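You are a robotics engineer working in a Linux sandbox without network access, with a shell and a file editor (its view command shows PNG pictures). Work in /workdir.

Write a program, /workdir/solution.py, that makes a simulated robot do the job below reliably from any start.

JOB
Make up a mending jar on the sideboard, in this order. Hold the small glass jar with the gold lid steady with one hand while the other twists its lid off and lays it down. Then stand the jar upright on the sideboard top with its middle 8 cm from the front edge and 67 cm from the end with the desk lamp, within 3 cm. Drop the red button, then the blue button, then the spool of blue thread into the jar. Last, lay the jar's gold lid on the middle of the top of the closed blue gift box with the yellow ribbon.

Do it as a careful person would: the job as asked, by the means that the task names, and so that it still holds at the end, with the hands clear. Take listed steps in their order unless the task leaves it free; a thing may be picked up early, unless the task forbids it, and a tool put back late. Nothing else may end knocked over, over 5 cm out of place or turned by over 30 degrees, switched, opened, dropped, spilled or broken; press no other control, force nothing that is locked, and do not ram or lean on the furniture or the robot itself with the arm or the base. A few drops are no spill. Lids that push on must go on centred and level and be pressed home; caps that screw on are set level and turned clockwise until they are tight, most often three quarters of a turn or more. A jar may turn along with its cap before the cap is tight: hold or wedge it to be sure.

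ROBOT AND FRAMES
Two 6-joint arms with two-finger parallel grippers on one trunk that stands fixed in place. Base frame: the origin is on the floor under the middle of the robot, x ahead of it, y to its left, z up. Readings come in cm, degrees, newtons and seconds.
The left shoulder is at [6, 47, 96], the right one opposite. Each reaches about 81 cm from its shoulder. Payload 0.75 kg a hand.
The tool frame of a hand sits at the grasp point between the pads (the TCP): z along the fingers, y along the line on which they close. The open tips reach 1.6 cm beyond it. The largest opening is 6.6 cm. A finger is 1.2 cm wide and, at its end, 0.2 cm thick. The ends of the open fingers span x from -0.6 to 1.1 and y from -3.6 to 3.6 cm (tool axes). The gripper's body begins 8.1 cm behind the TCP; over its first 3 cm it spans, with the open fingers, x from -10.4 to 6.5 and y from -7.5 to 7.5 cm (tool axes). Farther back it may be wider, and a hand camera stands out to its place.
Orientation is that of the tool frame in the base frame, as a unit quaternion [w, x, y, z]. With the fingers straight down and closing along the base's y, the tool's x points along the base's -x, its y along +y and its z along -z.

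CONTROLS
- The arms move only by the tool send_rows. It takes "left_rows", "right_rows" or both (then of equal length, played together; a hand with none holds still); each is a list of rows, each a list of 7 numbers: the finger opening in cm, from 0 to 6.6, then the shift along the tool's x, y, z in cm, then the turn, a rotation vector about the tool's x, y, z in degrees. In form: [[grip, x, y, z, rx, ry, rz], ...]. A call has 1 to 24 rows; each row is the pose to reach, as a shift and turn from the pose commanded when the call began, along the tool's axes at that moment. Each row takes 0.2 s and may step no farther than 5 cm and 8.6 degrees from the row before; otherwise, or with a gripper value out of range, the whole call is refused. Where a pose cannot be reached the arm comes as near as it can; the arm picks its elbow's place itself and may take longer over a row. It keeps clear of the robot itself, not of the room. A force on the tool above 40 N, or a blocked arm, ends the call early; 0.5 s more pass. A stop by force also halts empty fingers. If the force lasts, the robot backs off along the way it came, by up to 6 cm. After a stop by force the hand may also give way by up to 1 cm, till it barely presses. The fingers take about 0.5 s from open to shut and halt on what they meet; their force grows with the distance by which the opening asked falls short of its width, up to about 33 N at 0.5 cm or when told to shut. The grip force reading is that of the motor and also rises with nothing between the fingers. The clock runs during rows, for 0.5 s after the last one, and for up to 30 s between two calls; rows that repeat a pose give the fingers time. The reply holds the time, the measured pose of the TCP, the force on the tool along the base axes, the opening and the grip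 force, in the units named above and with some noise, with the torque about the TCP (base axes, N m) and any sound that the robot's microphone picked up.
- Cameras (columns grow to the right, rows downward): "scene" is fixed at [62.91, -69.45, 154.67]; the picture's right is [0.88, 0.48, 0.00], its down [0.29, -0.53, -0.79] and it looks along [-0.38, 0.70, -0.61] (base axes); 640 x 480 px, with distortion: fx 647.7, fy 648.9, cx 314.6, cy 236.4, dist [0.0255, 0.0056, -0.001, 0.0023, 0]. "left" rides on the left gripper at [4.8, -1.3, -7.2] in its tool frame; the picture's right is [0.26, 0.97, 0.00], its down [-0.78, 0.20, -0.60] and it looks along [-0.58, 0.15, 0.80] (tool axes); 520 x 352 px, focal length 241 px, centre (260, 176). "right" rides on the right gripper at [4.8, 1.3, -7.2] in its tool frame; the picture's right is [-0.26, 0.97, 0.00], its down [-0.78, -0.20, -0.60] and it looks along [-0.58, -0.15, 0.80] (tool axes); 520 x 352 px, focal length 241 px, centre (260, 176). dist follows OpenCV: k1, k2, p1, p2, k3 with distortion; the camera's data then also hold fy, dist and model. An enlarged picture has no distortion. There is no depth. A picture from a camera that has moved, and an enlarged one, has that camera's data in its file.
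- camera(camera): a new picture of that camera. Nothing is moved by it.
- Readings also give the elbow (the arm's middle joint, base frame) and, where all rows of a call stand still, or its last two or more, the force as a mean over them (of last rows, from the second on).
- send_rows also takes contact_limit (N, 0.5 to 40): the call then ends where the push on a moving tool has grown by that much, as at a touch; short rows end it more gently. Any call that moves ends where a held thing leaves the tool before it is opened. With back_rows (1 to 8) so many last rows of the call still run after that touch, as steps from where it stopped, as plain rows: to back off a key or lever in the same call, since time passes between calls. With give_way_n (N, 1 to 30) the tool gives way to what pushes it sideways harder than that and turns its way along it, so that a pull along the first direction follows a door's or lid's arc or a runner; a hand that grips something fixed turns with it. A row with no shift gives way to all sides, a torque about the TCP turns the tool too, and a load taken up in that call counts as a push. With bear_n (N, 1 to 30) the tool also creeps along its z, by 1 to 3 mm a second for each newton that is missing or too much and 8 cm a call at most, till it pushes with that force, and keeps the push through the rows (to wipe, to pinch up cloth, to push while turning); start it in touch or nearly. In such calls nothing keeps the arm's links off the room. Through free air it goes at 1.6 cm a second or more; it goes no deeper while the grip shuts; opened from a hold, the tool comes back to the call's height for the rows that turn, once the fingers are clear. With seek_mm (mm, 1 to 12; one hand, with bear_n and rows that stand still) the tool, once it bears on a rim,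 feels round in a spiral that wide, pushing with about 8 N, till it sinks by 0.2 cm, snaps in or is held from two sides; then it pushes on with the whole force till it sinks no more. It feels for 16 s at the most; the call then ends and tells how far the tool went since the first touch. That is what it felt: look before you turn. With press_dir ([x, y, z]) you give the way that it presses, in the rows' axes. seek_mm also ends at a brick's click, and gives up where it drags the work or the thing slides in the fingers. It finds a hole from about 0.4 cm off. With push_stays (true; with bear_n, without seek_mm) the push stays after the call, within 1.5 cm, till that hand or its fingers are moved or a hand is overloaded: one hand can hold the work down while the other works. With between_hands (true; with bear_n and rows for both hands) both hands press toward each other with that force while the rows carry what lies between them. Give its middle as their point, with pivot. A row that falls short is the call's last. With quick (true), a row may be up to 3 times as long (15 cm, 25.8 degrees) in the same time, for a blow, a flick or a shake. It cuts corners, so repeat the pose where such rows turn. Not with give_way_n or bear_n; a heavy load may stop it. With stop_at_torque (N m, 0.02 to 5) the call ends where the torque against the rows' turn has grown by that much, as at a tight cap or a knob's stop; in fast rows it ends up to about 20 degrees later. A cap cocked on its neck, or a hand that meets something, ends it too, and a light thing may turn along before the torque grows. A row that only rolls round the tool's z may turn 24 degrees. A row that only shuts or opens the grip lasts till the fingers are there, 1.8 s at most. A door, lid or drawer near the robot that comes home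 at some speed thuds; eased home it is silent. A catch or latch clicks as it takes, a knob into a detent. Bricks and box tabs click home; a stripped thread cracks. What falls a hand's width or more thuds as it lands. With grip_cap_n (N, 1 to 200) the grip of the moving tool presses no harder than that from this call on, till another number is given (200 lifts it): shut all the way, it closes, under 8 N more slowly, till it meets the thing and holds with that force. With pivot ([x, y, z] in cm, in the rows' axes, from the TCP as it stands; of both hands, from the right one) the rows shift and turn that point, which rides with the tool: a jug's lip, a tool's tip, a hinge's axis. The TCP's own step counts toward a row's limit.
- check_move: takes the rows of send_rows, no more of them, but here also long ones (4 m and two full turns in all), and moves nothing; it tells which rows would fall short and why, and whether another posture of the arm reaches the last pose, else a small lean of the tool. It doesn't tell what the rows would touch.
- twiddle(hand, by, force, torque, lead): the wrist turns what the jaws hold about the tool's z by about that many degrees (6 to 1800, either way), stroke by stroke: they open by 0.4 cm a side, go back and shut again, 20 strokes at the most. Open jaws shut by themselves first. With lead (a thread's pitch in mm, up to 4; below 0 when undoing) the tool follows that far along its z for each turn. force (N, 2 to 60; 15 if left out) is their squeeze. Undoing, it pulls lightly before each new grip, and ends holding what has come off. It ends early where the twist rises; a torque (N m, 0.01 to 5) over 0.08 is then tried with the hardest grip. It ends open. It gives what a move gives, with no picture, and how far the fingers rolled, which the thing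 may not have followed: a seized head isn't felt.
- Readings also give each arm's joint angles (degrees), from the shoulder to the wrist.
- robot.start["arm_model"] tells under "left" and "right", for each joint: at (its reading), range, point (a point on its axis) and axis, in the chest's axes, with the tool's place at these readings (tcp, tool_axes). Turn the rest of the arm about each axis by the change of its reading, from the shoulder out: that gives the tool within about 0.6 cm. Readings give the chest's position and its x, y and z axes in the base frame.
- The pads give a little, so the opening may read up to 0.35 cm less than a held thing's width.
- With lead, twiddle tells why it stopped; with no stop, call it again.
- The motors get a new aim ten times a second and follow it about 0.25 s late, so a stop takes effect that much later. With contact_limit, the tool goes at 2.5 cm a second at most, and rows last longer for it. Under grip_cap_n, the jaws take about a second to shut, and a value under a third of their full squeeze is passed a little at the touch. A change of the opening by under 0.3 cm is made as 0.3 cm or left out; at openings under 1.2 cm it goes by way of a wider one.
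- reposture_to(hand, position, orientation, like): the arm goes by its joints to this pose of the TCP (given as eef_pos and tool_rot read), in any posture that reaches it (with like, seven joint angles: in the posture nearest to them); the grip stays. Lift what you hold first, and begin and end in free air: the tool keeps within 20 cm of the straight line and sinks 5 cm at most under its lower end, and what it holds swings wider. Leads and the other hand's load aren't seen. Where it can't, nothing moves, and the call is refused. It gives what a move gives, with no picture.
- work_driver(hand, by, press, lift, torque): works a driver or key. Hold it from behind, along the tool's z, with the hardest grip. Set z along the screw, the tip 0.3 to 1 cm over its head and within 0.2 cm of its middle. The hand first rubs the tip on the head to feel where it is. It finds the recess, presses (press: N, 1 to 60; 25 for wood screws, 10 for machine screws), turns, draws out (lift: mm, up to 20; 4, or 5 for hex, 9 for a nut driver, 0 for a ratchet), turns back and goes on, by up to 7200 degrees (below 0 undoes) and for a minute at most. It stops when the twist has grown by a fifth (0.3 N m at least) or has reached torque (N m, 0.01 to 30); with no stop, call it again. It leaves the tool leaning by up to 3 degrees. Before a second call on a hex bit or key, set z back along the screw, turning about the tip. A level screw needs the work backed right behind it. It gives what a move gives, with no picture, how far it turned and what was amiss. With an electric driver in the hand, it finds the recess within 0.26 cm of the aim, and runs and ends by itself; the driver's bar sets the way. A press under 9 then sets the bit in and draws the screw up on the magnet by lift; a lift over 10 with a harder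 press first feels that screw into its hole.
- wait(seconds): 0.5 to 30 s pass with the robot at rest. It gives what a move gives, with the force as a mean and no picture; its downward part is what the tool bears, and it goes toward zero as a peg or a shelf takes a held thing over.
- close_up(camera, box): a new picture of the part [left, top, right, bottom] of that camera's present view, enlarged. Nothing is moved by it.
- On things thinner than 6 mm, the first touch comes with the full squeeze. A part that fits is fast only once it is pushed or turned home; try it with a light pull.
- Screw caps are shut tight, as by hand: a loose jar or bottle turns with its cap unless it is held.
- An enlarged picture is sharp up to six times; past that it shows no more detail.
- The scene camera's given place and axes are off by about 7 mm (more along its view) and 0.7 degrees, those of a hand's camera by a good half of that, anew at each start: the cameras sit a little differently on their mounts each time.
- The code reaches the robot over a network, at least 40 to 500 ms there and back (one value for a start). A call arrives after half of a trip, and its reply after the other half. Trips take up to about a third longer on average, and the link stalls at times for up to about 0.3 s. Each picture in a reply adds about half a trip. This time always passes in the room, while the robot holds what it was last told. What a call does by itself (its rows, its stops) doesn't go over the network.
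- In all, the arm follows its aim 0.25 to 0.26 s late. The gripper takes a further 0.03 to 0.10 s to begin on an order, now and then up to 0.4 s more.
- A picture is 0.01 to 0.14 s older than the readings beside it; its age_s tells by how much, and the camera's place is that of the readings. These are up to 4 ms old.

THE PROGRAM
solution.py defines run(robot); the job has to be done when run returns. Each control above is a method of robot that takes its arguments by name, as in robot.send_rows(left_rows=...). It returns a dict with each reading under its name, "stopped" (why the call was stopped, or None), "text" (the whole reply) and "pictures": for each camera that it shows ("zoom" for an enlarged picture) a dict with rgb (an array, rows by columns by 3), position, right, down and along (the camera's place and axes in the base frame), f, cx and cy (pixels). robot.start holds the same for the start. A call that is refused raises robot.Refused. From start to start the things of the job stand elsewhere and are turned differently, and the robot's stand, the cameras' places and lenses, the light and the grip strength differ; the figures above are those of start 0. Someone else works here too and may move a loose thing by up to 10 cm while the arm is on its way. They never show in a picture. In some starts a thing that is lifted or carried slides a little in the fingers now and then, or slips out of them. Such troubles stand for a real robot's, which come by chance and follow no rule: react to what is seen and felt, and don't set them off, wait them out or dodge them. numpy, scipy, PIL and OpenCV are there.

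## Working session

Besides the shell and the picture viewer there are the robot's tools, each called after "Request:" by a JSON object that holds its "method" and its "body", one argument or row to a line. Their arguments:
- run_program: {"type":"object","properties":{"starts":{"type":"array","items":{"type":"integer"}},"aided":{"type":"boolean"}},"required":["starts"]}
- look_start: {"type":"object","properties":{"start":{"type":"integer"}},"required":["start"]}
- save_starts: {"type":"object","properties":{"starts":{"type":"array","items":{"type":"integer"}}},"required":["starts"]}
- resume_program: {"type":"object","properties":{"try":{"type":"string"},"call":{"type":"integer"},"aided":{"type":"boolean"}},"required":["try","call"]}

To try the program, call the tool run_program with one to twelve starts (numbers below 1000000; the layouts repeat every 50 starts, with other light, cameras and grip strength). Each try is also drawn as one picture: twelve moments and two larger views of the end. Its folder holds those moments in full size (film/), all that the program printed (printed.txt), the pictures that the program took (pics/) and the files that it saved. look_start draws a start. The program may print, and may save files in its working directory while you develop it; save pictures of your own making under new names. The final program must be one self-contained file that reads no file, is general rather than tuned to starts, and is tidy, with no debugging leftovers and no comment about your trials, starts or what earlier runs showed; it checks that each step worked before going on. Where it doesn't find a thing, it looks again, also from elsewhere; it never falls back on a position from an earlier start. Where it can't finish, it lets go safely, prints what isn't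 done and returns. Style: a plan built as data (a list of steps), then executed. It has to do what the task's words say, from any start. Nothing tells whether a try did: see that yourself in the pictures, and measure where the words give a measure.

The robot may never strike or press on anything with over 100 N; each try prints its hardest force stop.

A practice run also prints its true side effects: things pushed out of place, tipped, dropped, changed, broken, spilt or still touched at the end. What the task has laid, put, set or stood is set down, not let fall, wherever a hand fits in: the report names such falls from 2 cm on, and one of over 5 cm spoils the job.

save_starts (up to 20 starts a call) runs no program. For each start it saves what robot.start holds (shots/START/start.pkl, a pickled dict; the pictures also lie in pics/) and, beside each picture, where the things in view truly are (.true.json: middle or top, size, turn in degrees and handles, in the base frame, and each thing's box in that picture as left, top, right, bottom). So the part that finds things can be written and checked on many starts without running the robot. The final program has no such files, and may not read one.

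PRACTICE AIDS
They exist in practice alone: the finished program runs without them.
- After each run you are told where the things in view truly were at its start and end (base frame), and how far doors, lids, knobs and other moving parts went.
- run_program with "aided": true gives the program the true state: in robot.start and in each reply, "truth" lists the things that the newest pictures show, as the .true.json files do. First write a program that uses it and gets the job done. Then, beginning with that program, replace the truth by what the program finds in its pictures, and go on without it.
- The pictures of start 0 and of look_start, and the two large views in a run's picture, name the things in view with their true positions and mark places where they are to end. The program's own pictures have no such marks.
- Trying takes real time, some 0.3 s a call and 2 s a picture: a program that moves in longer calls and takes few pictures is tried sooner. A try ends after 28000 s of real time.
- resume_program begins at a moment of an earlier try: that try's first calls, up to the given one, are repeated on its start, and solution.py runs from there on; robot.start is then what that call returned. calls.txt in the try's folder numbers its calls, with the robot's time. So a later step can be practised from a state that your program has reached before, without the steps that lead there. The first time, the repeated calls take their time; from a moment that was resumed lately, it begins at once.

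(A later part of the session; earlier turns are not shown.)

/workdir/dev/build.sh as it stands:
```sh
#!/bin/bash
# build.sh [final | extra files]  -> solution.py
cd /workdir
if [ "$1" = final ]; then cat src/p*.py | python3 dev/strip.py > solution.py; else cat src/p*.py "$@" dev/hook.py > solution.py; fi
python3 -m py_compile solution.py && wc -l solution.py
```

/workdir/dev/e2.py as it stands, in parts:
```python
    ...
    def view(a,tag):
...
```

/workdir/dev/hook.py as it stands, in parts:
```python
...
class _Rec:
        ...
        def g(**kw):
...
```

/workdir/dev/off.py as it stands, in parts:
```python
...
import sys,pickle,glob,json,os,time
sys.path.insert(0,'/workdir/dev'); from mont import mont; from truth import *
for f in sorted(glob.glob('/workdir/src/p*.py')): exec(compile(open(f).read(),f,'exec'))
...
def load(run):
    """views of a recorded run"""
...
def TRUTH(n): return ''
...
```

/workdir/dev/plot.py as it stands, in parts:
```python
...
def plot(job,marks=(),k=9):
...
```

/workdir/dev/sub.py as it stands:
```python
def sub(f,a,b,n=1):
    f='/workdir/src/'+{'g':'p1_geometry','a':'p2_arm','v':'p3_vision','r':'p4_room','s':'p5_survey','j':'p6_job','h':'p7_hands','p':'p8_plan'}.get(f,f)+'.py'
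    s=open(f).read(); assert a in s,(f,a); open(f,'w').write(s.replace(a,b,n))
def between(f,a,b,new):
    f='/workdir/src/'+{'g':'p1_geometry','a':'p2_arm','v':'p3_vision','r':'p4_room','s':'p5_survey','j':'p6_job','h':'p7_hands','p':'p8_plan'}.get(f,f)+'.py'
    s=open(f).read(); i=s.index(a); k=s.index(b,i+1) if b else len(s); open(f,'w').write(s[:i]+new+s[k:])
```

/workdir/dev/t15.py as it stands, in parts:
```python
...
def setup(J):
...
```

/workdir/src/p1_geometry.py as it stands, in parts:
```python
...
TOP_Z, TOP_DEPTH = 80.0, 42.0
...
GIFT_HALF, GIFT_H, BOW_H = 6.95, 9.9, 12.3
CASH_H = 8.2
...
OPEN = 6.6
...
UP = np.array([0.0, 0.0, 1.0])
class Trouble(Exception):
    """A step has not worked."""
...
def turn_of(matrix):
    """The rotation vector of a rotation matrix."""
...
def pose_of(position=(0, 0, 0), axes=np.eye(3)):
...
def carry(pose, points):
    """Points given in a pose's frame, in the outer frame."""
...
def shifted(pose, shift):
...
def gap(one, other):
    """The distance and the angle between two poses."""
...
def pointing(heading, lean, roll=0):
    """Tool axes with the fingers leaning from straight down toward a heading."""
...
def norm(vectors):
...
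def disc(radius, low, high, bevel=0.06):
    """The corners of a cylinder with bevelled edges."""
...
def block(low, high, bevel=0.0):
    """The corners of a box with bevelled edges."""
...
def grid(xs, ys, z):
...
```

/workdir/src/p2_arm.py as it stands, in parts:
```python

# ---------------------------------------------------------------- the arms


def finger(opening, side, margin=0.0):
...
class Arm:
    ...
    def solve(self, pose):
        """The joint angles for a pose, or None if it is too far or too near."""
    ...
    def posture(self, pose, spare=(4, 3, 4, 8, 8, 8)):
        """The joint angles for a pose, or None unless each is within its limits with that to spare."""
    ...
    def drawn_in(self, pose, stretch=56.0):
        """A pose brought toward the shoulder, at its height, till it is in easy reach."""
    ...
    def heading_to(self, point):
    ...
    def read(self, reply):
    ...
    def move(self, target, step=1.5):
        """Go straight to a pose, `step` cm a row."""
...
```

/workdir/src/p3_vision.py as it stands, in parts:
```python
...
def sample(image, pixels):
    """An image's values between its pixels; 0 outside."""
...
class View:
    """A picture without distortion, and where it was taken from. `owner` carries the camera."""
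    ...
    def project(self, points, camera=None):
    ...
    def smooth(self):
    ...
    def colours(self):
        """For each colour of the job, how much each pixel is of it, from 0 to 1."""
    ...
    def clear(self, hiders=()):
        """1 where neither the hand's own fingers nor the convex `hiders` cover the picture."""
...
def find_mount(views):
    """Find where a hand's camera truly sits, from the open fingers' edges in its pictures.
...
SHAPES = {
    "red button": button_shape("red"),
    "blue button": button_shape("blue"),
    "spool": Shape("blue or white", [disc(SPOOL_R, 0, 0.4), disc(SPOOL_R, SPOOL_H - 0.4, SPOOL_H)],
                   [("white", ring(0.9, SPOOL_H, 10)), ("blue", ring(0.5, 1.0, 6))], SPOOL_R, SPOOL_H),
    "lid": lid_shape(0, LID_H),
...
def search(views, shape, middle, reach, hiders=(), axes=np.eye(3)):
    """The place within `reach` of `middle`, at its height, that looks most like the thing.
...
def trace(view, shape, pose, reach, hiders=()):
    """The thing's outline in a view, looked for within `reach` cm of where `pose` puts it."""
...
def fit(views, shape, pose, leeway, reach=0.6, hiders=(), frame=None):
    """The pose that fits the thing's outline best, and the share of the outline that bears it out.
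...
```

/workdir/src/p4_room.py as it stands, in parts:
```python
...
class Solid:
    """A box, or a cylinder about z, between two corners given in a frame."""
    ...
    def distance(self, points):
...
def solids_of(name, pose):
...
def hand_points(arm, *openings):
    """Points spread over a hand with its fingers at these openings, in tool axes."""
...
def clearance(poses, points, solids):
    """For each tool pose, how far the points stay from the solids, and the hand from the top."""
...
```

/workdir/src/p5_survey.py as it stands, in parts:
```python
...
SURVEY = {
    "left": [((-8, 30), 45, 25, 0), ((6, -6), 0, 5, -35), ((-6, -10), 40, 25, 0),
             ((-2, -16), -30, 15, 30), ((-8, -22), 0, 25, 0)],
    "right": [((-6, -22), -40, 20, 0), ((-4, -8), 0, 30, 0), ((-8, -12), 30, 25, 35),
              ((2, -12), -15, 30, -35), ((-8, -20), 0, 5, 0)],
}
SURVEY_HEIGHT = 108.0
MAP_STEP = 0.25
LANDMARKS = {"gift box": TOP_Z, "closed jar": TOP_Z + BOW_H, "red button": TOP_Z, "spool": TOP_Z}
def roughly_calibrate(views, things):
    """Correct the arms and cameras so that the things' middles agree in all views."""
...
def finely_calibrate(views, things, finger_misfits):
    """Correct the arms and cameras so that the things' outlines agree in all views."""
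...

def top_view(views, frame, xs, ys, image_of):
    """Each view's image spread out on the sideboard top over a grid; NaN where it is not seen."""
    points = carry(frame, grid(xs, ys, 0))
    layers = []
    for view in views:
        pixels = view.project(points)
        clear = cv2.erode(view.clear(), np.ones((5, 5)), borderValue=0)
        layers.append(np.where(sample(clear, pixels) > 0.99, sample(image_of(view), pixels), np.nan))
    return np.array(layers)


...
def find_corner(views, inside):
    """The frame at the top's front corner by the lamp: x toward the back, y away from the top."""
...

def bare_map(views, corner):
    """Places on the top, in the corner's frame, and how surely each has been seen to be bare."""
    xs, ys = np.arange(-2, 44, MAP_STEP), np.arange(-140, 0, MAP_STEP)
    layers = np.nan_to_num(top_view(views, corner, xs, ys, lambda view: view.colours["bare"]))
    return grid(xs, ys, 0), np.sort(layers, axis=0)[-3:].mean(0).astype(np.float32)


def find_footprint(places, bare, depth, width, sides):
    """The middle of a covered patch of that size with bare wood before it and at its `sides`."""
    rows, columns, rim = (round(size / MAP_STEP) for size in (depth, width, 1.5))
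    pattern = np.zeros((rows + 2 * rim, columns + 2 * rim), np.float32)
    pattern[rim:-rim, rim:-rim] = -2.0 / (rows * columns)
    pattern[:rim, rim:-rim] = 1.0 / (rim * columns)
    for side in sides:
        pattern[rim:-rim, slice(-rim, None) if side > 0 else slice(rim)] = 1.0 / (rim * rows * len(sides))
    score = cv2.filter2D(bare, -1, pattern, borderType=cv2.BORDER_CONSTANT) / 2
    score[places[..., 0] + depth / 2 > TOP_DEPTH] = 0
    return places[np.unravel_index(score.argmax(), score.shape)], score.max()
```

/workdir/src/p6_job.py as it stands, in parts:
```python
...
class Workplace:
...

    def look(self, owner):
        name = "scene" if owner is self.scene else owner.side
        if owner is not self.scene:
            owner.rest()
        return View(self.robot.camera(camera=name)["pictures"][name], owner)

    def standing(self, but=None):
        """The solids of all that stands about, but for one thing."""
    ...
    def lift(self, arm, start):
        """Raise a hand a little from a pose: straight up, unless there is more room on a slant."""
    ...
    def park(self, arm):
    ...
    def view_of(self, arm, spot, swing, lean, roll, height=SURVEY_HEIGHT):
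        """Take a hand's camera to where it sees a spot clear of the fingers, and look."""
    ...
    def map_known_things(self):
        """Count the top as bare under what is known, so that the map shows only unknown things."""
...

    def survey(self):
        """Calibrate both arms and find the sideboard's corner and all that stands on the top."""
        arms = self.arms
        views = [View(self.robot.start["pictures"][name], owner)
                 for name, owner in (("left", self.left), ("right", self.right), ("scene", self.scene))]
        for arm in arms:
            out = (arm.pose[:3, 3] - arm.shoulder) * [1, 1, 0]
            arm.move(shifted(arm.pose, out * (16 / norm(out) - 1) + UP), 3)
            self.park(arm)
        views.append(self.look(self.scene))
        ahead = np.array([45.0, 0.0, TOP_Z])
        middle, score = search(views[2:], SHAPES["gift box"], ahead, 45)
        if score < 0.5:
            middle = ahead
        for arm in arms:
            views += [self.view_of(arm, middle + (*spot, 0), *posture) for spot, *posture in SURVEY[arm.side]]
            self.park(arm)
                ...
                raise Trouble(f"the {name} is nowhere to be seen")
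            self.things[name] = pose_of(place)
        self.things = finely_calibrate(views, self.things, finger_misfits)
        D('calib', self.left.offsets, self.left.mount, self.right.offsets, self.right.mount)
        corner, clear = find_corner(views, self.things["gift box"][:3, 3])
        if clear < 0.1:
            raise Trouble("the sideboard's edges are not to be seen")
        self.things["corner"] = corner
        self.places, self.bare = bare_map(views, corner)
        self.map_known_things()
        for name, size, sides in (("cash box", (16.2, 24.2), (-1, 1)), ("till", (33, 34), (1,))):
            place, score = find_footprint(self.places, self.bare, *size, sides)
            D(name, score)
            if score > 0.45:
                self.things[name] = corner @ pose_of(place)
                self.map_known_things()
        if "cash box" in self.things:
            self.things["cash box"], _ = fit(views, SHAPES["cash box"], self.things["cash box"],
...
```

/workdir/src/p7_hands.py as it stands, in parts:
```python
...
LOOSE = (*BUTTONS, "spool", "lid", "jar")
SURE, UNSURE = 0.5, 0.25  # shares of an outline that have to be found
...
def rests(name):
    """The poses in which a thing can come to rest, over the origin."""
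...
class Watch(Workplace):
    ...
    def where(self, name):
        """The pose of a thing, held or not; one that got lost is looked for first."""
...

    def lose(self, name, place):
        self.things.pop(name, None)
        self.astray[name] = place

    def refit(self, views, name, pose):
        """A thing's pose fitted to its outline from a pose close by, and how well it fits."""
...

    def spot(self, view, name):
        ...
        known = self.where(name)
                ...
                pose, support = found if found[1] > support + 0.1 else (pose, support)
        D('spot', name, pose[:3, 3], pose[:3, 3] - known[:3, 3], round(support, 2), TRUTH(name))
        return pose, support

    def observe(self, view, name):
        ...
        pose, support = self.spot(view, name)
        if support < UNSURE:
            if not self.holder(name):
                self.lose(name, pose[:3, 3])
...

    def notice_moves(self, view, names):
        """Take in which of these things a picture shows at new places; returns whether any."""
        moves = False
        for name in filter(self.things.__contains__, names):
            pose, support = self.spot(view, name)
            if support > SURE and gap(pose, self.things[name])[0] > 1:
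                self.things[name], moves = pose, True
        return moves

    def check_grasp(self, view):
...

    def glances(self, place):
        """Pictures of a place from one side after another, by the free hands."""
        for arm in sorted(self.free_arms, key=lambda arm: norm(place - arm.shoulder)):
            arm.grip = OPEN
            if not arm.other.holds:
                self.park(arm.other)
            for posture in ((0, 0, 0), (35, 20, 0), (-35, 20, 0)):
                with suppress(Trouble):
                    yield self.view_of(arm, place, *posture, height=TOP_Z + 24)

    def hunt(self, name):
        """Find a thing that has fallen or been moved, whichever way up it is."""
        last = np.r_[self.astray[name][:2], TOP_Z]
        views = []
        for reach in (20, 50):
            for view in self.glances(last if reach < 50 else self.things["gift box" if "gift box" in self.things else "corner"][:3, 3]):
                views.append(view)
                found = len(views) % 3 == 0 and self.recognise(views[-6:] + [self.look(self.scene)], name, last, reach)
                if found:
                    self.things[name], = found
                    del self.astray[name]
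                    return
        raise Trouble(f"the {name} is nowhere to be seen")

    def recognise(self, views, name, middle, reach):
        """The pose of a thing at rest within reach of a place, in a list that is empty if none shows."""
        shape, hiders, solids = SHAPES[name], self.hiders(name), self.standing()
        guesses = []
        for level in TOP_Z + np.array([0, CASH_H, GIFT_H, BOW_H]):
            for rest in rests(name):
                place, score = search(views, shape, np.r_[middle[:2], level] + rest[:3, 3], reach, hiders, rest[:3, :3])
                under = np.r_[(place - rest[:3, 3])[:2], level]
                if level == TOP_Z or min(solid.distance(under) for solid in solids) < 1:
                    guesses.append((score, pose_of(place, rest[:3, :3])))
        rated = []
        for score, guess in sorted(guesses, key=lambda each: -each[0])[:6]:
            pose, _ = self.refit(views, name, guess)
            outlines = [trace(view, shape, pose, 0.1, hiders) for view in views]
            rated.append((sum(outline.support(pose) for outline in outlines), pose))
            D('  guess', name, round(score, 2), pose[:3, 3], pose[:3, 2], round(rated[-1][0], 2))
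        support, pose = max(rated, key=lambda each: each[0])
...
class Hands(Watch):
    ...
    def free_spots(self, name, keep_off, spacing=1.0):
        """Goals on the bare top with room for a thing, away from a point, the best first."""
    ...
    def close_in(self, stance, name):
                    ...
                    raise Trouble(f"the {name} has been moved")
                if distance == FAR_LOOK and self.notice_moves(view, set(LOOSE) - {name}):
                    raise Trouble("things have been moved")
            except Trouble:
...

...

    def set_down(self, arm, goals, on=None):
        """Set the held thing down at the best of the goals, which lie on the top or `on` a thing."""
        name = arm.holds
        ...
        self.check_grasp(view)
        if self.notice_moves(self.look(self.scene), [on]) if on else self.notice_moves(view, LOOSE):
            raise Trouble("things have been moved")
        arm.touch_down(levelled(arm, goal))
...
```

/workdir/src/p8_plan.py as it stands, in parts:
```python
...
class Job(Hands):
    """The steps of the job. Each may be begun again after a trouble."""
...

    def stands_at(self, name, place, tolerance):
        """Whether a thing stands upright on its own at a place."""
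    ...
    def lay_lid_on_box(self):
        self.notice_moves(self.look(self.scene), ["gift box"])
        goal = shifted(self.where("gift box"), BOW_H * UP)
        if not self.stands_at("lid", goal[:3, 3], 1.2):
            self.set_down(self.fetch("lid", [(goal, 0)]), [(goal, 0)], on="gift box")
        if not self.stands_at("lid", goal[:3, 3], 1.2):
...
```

```bash
cd /workdir; cat > /tmp/e.py <<'E'
import sys; sys.path.insert(0,'/workdir/dev')
from sub import *
sub('s','def top_view(views, frame, xs, ys, image_of):','def top_view(views, frame, xs, ys, image_of, hiders=()):')
sub('s','cv2.erode(view.clear(), ','cv2.erode(view.clear(hiders), ')
between('s','def bare_map','def find_footprint','''def bare_map(views, corner, hiders):
    """Places on the top, in the corner's frame, and how surely each has been seen to be bare."""
    xs, ys = np.arange(-2, 44, MAP_STEP), np.arange(-140, 0, MAP_STEP)
    layers = top_view(views, corner, xs, ys, lambda view: view.colours["bare"], hiders)
    barest = np.sort(np.nan_to_num(layers), axis=0)[-3:].sum(0)
    return grid(xs, ys, 0), (barest / np.clip(np.isfinite(layers).sum(0), 1, 3)).astype(np.float32)


''')
sub('j','''        self.places, self.bare = bare_map(views, corner)
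''','''        hiders = [carry(pose, block(solid.low, solid.high)) for name, pose in self.things.items()
                  if name != "corner" for solid in solids_of(name, pose)]
        self.places, self.bare = bare_map(views, corner, hiders)
''')
E
python3 /tmp/e.py; dev/build.sh
cat > dev/replay.py <<'E'
# replay the survey of a recorded run offline: job = resurvey(run)
class Replay:
    class Refused(Exception): pass
    def __init__(s,run):
        s.start,s.log=pickle.load(open(f'/workdir/runs/{run}/rec.pkl','rb'));s.k=0
    def camera(s,camera):
        while s.log[s.k][0]!='camera': s.k+=1
        s.k+=1
        for a in s.job.arms: a.read(s.log[s.k-2][2] if 'left_eef_pos' in s.log[s.k-2][2] else s.log[s.k-3][2])
        return s.log[s.k-1][2]
def resurvey(run):
    rb=Replay(run);job=rb.job=Job(rb);job.travel=lambda *a:None
    for a in job.arms: a.move=a.rest=lambda *a:None
    job.survey();return job
E
cat > dev/t14.py <<'E'
exec(open('/workdir/dev/off.py').read());exec(open('/workdir/dev/plot.py').read());exec(open('/workdir/dev/replay.py').read())
def D(*a): pass
ims=[]
for r in ('020_start14','020_start13','019_start8'):
    job=resurvey(r);print(r,{k:(v[:2,3]-job.things['gift box'][:2,3]).round(1) for k,v in job.things.items() if k in('corner','till','cash box')})
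    ims.append(plot(job,[(g[:3,3],(0,160,0)) for i,(g,c) in enumerate(job.free_spots('red button',job.jar_spot,2))],6))
cv2.imwrite('/tmp/m.png',np.hstack(ims))
E
python3 dev/t14.py
```

```text
1834 solution.py
020_start14 {'corner': array([-15.7,  52.5]), 'cash box': array([ 12.9, -26.1]), 'till': array([ -0.8, -65.4])}
020_start13 {'corner': array([-16.3,  52.6]), 'cash box': array([ 13.1, -26. ]), 'till': array([ -0.3, -65.4])}
019_start8 {'corner': array([-16. ,  52.6]), 'cash box': array([ 13.3, -25.8]), 'till': array([  0.3, -64.9])}
```

View /tmp/m.png

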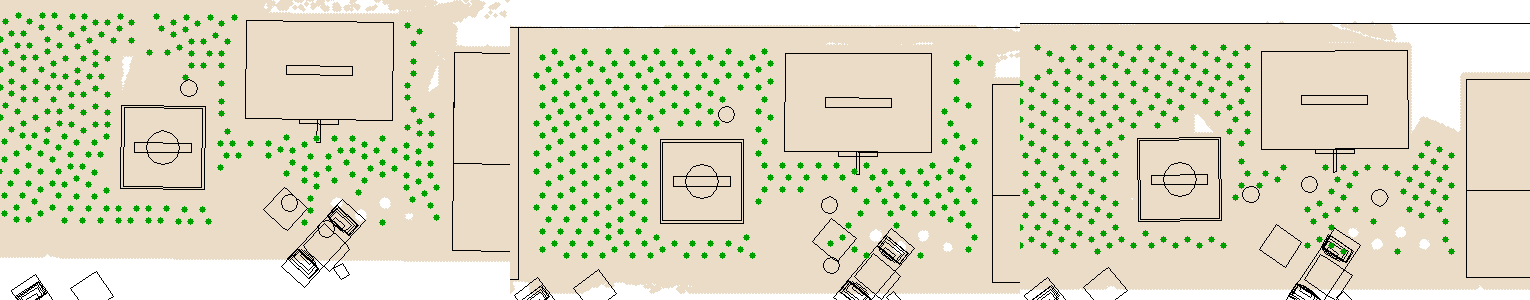

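```bash
cd /workdir; cat > dev/t14.py <<'E'
exec(open('/workdir/dev/off.py').read());exec(open('/workdir/dev/replay.py').read())
def D(*a): pass
_b=bare_map
def bare_map(views,corner,hiders):
    xs, ys = np.arange(20, 44, MAP_STEP), np.arange(-70, -35, MAP_STEP)
    L=[top_view(views, corner, xs, ys, lambda view: view.smooth[...,k], hiders) for k in (2,1,0)]
    im=np.stack(L,-1)[:,::-1,::-1];ok=[i for i in range(len(im)) if np.isfinite(im[i]).mean()>.1];print(ok)
    im=[cv2.resize((np.nan_to_num(im[i],nan=1)*255).astype(np.uint8),None,fx=2,fy=2) for i in ok]
    while len(im)%5: im.append(im[0]*0)
    cv2.imwrite('/tmp/m.png',np.vstack([np.hstack(im[k:k+5]) for k in range(0,len(im),5)]))
    return _b(views,corner,hiders)
job=resurvey('020_start14')
E
python3 dev/t14.py
```

```text
[0, 2, 3, 4, 5, 6, 7, 8, 9, 10, 11, 12, 13]
```

View /tmp/m.png

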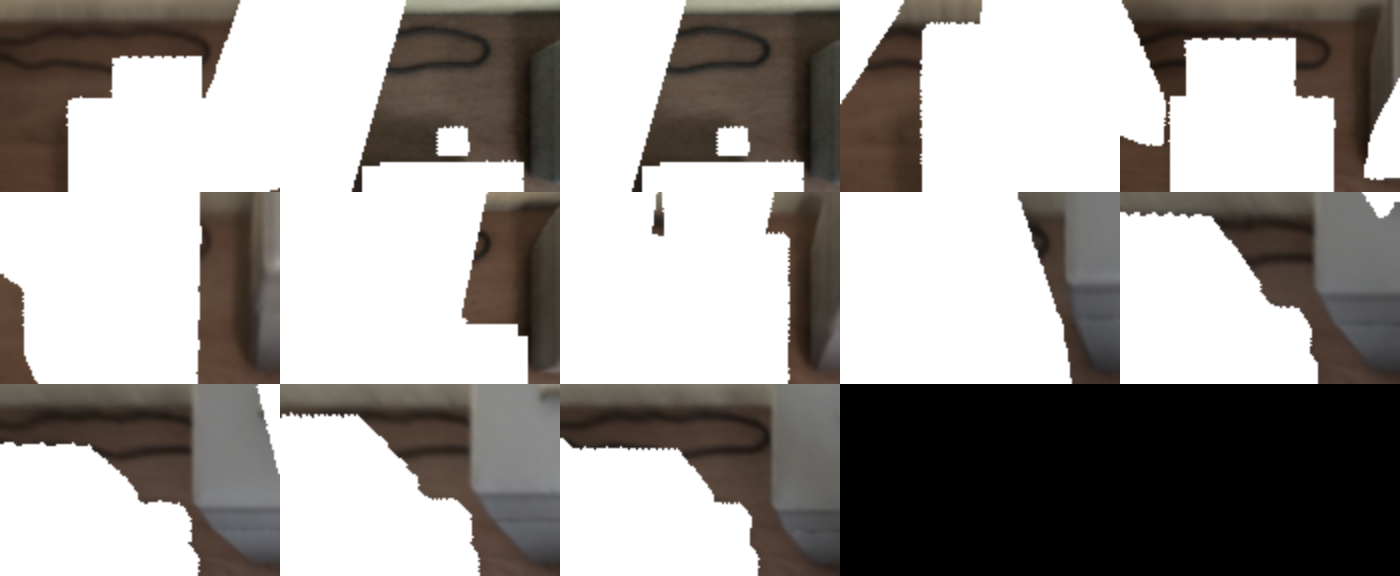

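```bash
cd /workdir; cat > dev/t18.py <<'E'
__name__='x';exec(open('/workdir/dev/t15.py').read())
st,log=pickle.load(open('runs/020_start14/rec.pkl','rb'))
def vis(arm,J,spot,swing,lean,roll,pts,height=SURVEY_HEIGHT):
    spot=J+(*spot,0)
    axes = pointing(arm.heading_to(spot) + swing, lean, roll)
    camera = pose_of(axes=axes) @ arm.camera
    sight = camera[:3, :3] @ [0, -0.33, 1]
    position = spot + sight * (height + camera[2, 3] - spot[2]) / sight[2] - camera[:3, 3]
    p=arm.drawn_in(pose_of(position, axes))
    if arm.posture(p) is None: return None
    if clearance([p],hand_points(arm,6.6),[Solid(np.eye(4), (22, -90, 0), (90, 90, TOP_Z + 22))]+solids_of('corner',job.things['corner']))[0]<3: return None
    v=View(st['pictures'][arm.side],arm);v.joints=arm.solve(p);v.width=6.6
    hid=[carry(job.things[n],block(s.low,s.high)) for n in('gift box','cash box') for s in solids_of(n,np.eye(4))]+[carry(pose_of(J+[0,0,12.3]),disc(2.8,0,6.7))]
    return sample(cv2.erode(v.clear(hid),np.ones((15,15)),borderValue=0),v.project(J+pts))>.99
back=grid(np.arange(9,14,1.),np.arange(-12,9,1.),0).reshape(-1,3)
res=[]
for sp in ((10,-3),(12,3),(12,-8)):
 for sw in (-100,-80,-60,-40,-20,0):
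  for le in (10,25,40):
   for ro in (-60,-30,0,30,60):
    c=[]
    for Jxy in ((40,3),(40,18),(45,8),(45,13),(50,18),(50,3)):
        J=setup(Jxy);r=vis(job.left,J,sp,sw,le,ro,back);c.append(-1 if r is None else r.mean())
    res.append((sum(c),sp,sw,le,ro,np.round(c,2)))
for r in sorted(res,key=lambda r:-r[0])[:6]: print(r[1:])
E
python3 dev/t18.py
```

```text
((10, -3), -40, 10, 60, array([0.94, 0.94, 0.8 , 0.93, 0.66, 0.5 ]))
((12, -8), -20, 25, 60, array([0.9 , 0.84, 0.86, 0.84, 0.67, 0.65]))
((10, -3), -60, 10, 30, array([0.94, 0.95, 0.8 , 0.8 , 0.64, 0.53]))
((10, -3), -20, 10, 60, array([0.84, 0.94, 0.75, 0.8 , 0.64, 0.35]))
((12, -8), -60, 10, 30, array([0.9 , 0.8 , 0.7 , 0.7 , 0.51, 0.48]))
((10, -3), -40, 10, 30, array([0.81, 0.95, 0.67, 0.8 , 0.5 , 0.3 ]))
```

```bash
cd /workdir; cat > /tmp/e.py <<'E'
import sys; sys.path.insert(0,'/workdir/dev')
from sub import *
sub('s','''((6, -6), 0, 5, -35), ((-6, -10), 40, 25, 0),
             ((-2, -16)''','''((10, -3), -40, 10, 60), ((6, -6), 0, 5, -35),
             ((-6, -10), 40, 25, 0), ((-2, -16)''')
between('j','    def survey(self):',None,'''    def look_round(self):
        """Pictures of the sideboard from many sides, and about where the gift box stands."""
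        views = [View(self.robot.start["pictures"][name], owner)
                 for name, owner in (("left", self.left), ("right", self.right), ("scene", self.scene))]
        for arm in self.arms:
            out = (arm.pose[:3, 3] - arm.shoulder) * [1, 1, 0]
            arm.move(shifted(arm.pose, out * (16 / norm(out) - 1) + UP), 3)
            self.park(arm)
        views.append(self.look(self.scene))
        ahead = np.array([45.0, 0.0, TOP_Z])
        place, score = search(views[2:], SHAPES["gift box"], ahead, 45)
        middle = place if score > 0.5 else ahead
        for arm in self.arms:
            for spot, *posture in SURVEY[arm.side]:
                views.append(self.view_of(arm, middle + (*spot, 0), *posture))
            self.park(arm)
        return views, middle

    def find_things(self, views, middle):
        """Find the things of the job, and from them how far the arms and cameras are off."""
        finger_misfits = [find_mount([view for view in views if view.owner is arm]) for arm in self.arms]
        landmarks = {}
        for name, height in LANDMARKS.items():
            for some in ([view for view in views if not view.on_hand], views):
                place, score = search(some, SHAPES[name], np.r_[middle[:2], height], 45)
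                if score > 0.6:
                    landmarks[name] = pose_of(place)
                    break
        if "gift box" not in landmarks:
            raise Trouble("the gift box is nowhere to be seen")
        self.things, self.astray = roughly_calibrate(views, landmarks), {}
        for name in (*LANDMARKS, "blue button"):
            level = np.r_[middle[:2], LANDMARKS.get(name, TOP_Z)]
            place, score = search(views, SHAPES[name], level, 45, self.hiders(name))
            D(name, place, round(score, 1))
            if score > 1.2:
                self.things[name] = pose_of(place)
            elif name != "gift box":
                self.lose(name, middle)
        self.things = finely_calibrate(views, self.things, finger_misfits)
        D('calib', self.left.offsets, self.left.mount, self.right.offsets, self.right.mount)

    def map_top(self, views):
        """Find the top's corner, which parts of the top are bare, and the big things on it."""
        corner, clear = find_corner(views, self.things["gift box"][:3, 3])
        if clear < 0.1:
            raise Trouble("the sideboard's edges are not to be seen")
        hiders = [carry(pose, block(solid.low, solid.high))
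                  for name, pose in self.things.items() for solid in solids_of(name, pose)]
        self.things["corner"] = corner
        self.places, self.bare = bare_map(views, corner, hiders)
        self.map_known_things()
        for name, size, sides in (("cash box", (16.2, 24.2), (-1, 1)), ("till", (33, 34), (1,))):
            place, score = find_footprint(self.places, self.bare, *size, sides)
            D(name, score)
            if score > 0.45:
                self.things[name] = corner @ pose_of(place)
                self.map_known_things()
        if "cash box" in self.things:
            self.things["cash box"], _ = fit(views, SHAPES["cash box"], self.things["cash box"],
                                             (1, 1, 0, 0, 0, 2), 1.5)
        D({name: (pose[:3, 3], turn_of(pose)[2].round(1)) for name, pose in self.things.items()}, clear)
''')
sub('j','''    def look(self, owner):''','''    def lose(self, name, place):
        self.things.pop(name, None)
        self.astray[name] = place

    def look(self, owner):''')
between('h','    def lose(self','    def refit','')
sub('p','''    def stands_at(self''','''    def survey(self):
        """Calibrate both arms and find the sideboard's corner and all that stands on the top."""
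        views, middle = self.look_round()
        self.find_things(views, middle)
        self.map_top(views)
        for name in list(self.astray):
            self.hunt(name)

    def stands_at(self''')
between('h','    def glances(','\n\n# ------','''    def glances(self, place):
        """Pictures of a place from one side after another, by the free hands."""
        for arm in sorted(self.free_arms, key=lambda arm: norm(place - arm.shoulder)):
            arm.grip = OPEN
            if not arm.other.holds:
                self.park(arm.other)
            for swing, lean, roll in ((0, 0, 0), (35, 20, 0), (-40, 10, 60)):
                with suppress(Trouble):
                    yield self.view_of(arm, place, arm.sign * swing, lean, arm.sign * roll, TOP_Z + 26)

    def hunt(self, name):
        """Find a thing that has fallen or been moved, whichever way up it is."""
        last = np.r_[self.astray[name][:2], TOP_Z]
        for arm in self.free_arms:
            self.park(arm)
        overview = self.look(self.scene)
        for aside in (0, -22, 22):
            place, views = last + (0, aside, 0), [overview]
            for views in accumulate(self.glances(place), lambda seen, view: seen + [view], initial=views):
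                pose = self.recognise(views, name, place) if len(views) % 3 == 1 < len(views) else None
                if pose is not None:
                    self.things[name] = pose
                    del self.astray[name]
                    return
        raise Trouble(f"the {name} is nowhere to be seen")

    def recognise(self, views, name, middle):
        """The pose of a thing at rest near a place, on the top or on another thing; None if none shows."""
        shape, hiders, solids = SHAPES[name], self.hiders(name), self.standing()
        guesses = []
        for level, rest in product(TOP_Z + np.array([0, CASH_H, GIFT_H, BOW_H]), rests(name)):
            axes, foot = rest[:3, :3], rest[:3, 3]
            place, score = search(views, shape, np.r_[middle[:2], level] + foot, 24, hiders, axes)
            under = np.r_[(place - foot)[:2], level]
            if level == TOP_Z or abs(min(solid.distance(under) for solid in solids)) < 1:
                guesses.append((score, pose_of(place, axes)))
        rated = []
        for score, guess in sorted(guesses, key=lambda each: -each[0])[:6]:
            pose, _ = self.refit(views, name, guess)
            outlines = [trace(view, shape, pose, 0.1, hiders) for view in views]
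            rated.append((sum(outline.support(pose) for outline in outlines), pose))
            D('  guess', name, round(score, 2), pose[:3, 3], pose[:3, 2], round(rated[-1][0], 2))
        support, pose = max(rated, key=lambda each: each[0])
        D('recognise', name, pose[:3, 3], pose[:3, 2], round(support, 2), TRUTH(name))
        return pose if support > 0.9 else None
''')
between('h','''            place, views = last + (0, aside, 0), [overview]''','''                if pose is not None:
                    self.things[name] = pose
                    del''','''            place, views = last + (0, aside, 0), [overview]
            glances = self.glances(place)
            while more := list(islice(glances, 3)):
                views += more
                pose = self.recognise(views, name, place)
''')
sub('h','''    def notice_moves(self, view, names):
        """Take in which of these things a picture shows at new places; returns whether any."""
        moves = False
        for name in filter(self.things.__contains__, names):
            pose, support = self.spot(view, name)
            if support > SURE and gap(pose, self.things[name])[0] > 1:
                self.things[name], moves = pose, True
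        return moves
''','''    def notice_moves(self, *views):
        """Take in which things these pictures, or the scene camera, show at new places; returns them."""
        views, moves = (*views, self.look(self.scene)), []
        for name in [name for name in self.things if name in SHAPES and name != "cash box"]:
            pose, support = max((self.spot(view, name) for view in views), key=lambda each: each[1])
            if support > SURE and gap(pose, self.things[name])[0] > 1.3:
                D('MOVED', name, pose[:3, 3], self.things[name][:3, 3], TRUTH(name))
                self.things[name] = pose
                moves.append(name)
        return moves
''')
sub('h','''self.notice_moves(view, set(LOOSE) - {name}):
                    raise Trouble("things have been moved")''','''(moves := self.notice_moves(view)):
                    raise Trouble(f"the {moves[0]} has been moved")''')
sub('h','''        if self.notice_moves(self.look(self.scene), [on]) if on else self.notice_moves(view, LOOSE):
            raise Trouble("things have been moved")''','''        if moves := self.notice_moves(view):
            raise Trouble(f"the {moves[0]} has been moved")''')
sub('h','''    def set_down(self, arm, goals, on=None):
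        """Set the held thing down at the best of the goals, which lie on the top or `on` a thing."""''','''    def set_down(self, arm, goals):
        """Set the held thing down at the best of the goals."""''')
sub('p','''        self.notice_moves(self.look(self.scene), ["gift box"])
''','''        self.notice_moves()
''')
sub('p',''', [(goal, 0)], on="gift box")''',''', [(goal, 0)])''')
sub('h',"""        D('spot', name, pose[:3, 3], pose[:3, 3] - known[:3, 3], round(support, 2), TRUTH(name))
        return pose, support
""","""        return pose, support
""")
sub('h',"""        if support < UNSURE:
            if not self.holder""","""        D('spot', name, pose[:3, 3], pose[:3, 3] - self.where(name)[:3, 3], round(support, 2), TRUTH(name))
        if support < UNSURE:
            if not self.holder""")
E
python3 /tmp/e.py; dev/build.sh
cat > dev/r.py <<'E'
# summary of runs: r.py NNN
import sys,glob,pickle,re,numpy as np
for d in sorted(glob.glob(f'/workdir/runs/{sys.argv[1]}_start*'),key=lambda d:int(d.split('start')[1])):
    L=open(d+'/dbg.txt').read().split('\n');step=''
    out=[]
    for l in L:
        if l.startswith('=='): step=l[3:18]
        if l.startswith(('TROUBLE','STOP','Traceback','MOVED','dragged')): out.append(f'[{step}] '+l[:130])
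    rooms=[(m[1][:4],m[2],float(m[3]),m[4]) for l in L if (m:=re.match(r"pick (.*) \('(.).*\d, np.float\d+\((.*?)\), np.float\d+\((.*)\), array",l))]
    weak=[f'{m[1]}:{m[2]}' for l in L if (m:=re.match(r"(?:spot|grasp) (.*?) \[.*\] (?:[\d.]+ )?(0\.[0-3]\d*) \[",l))]
    print(d.split('/')[-1],L[-2],' '.join(f'{a}:{b}{c}' for a,b,c,e in rooms),'| weak',*weak);[print('   ',o) for o in out[:6]]
E
```

```text
1857 solution.py
```

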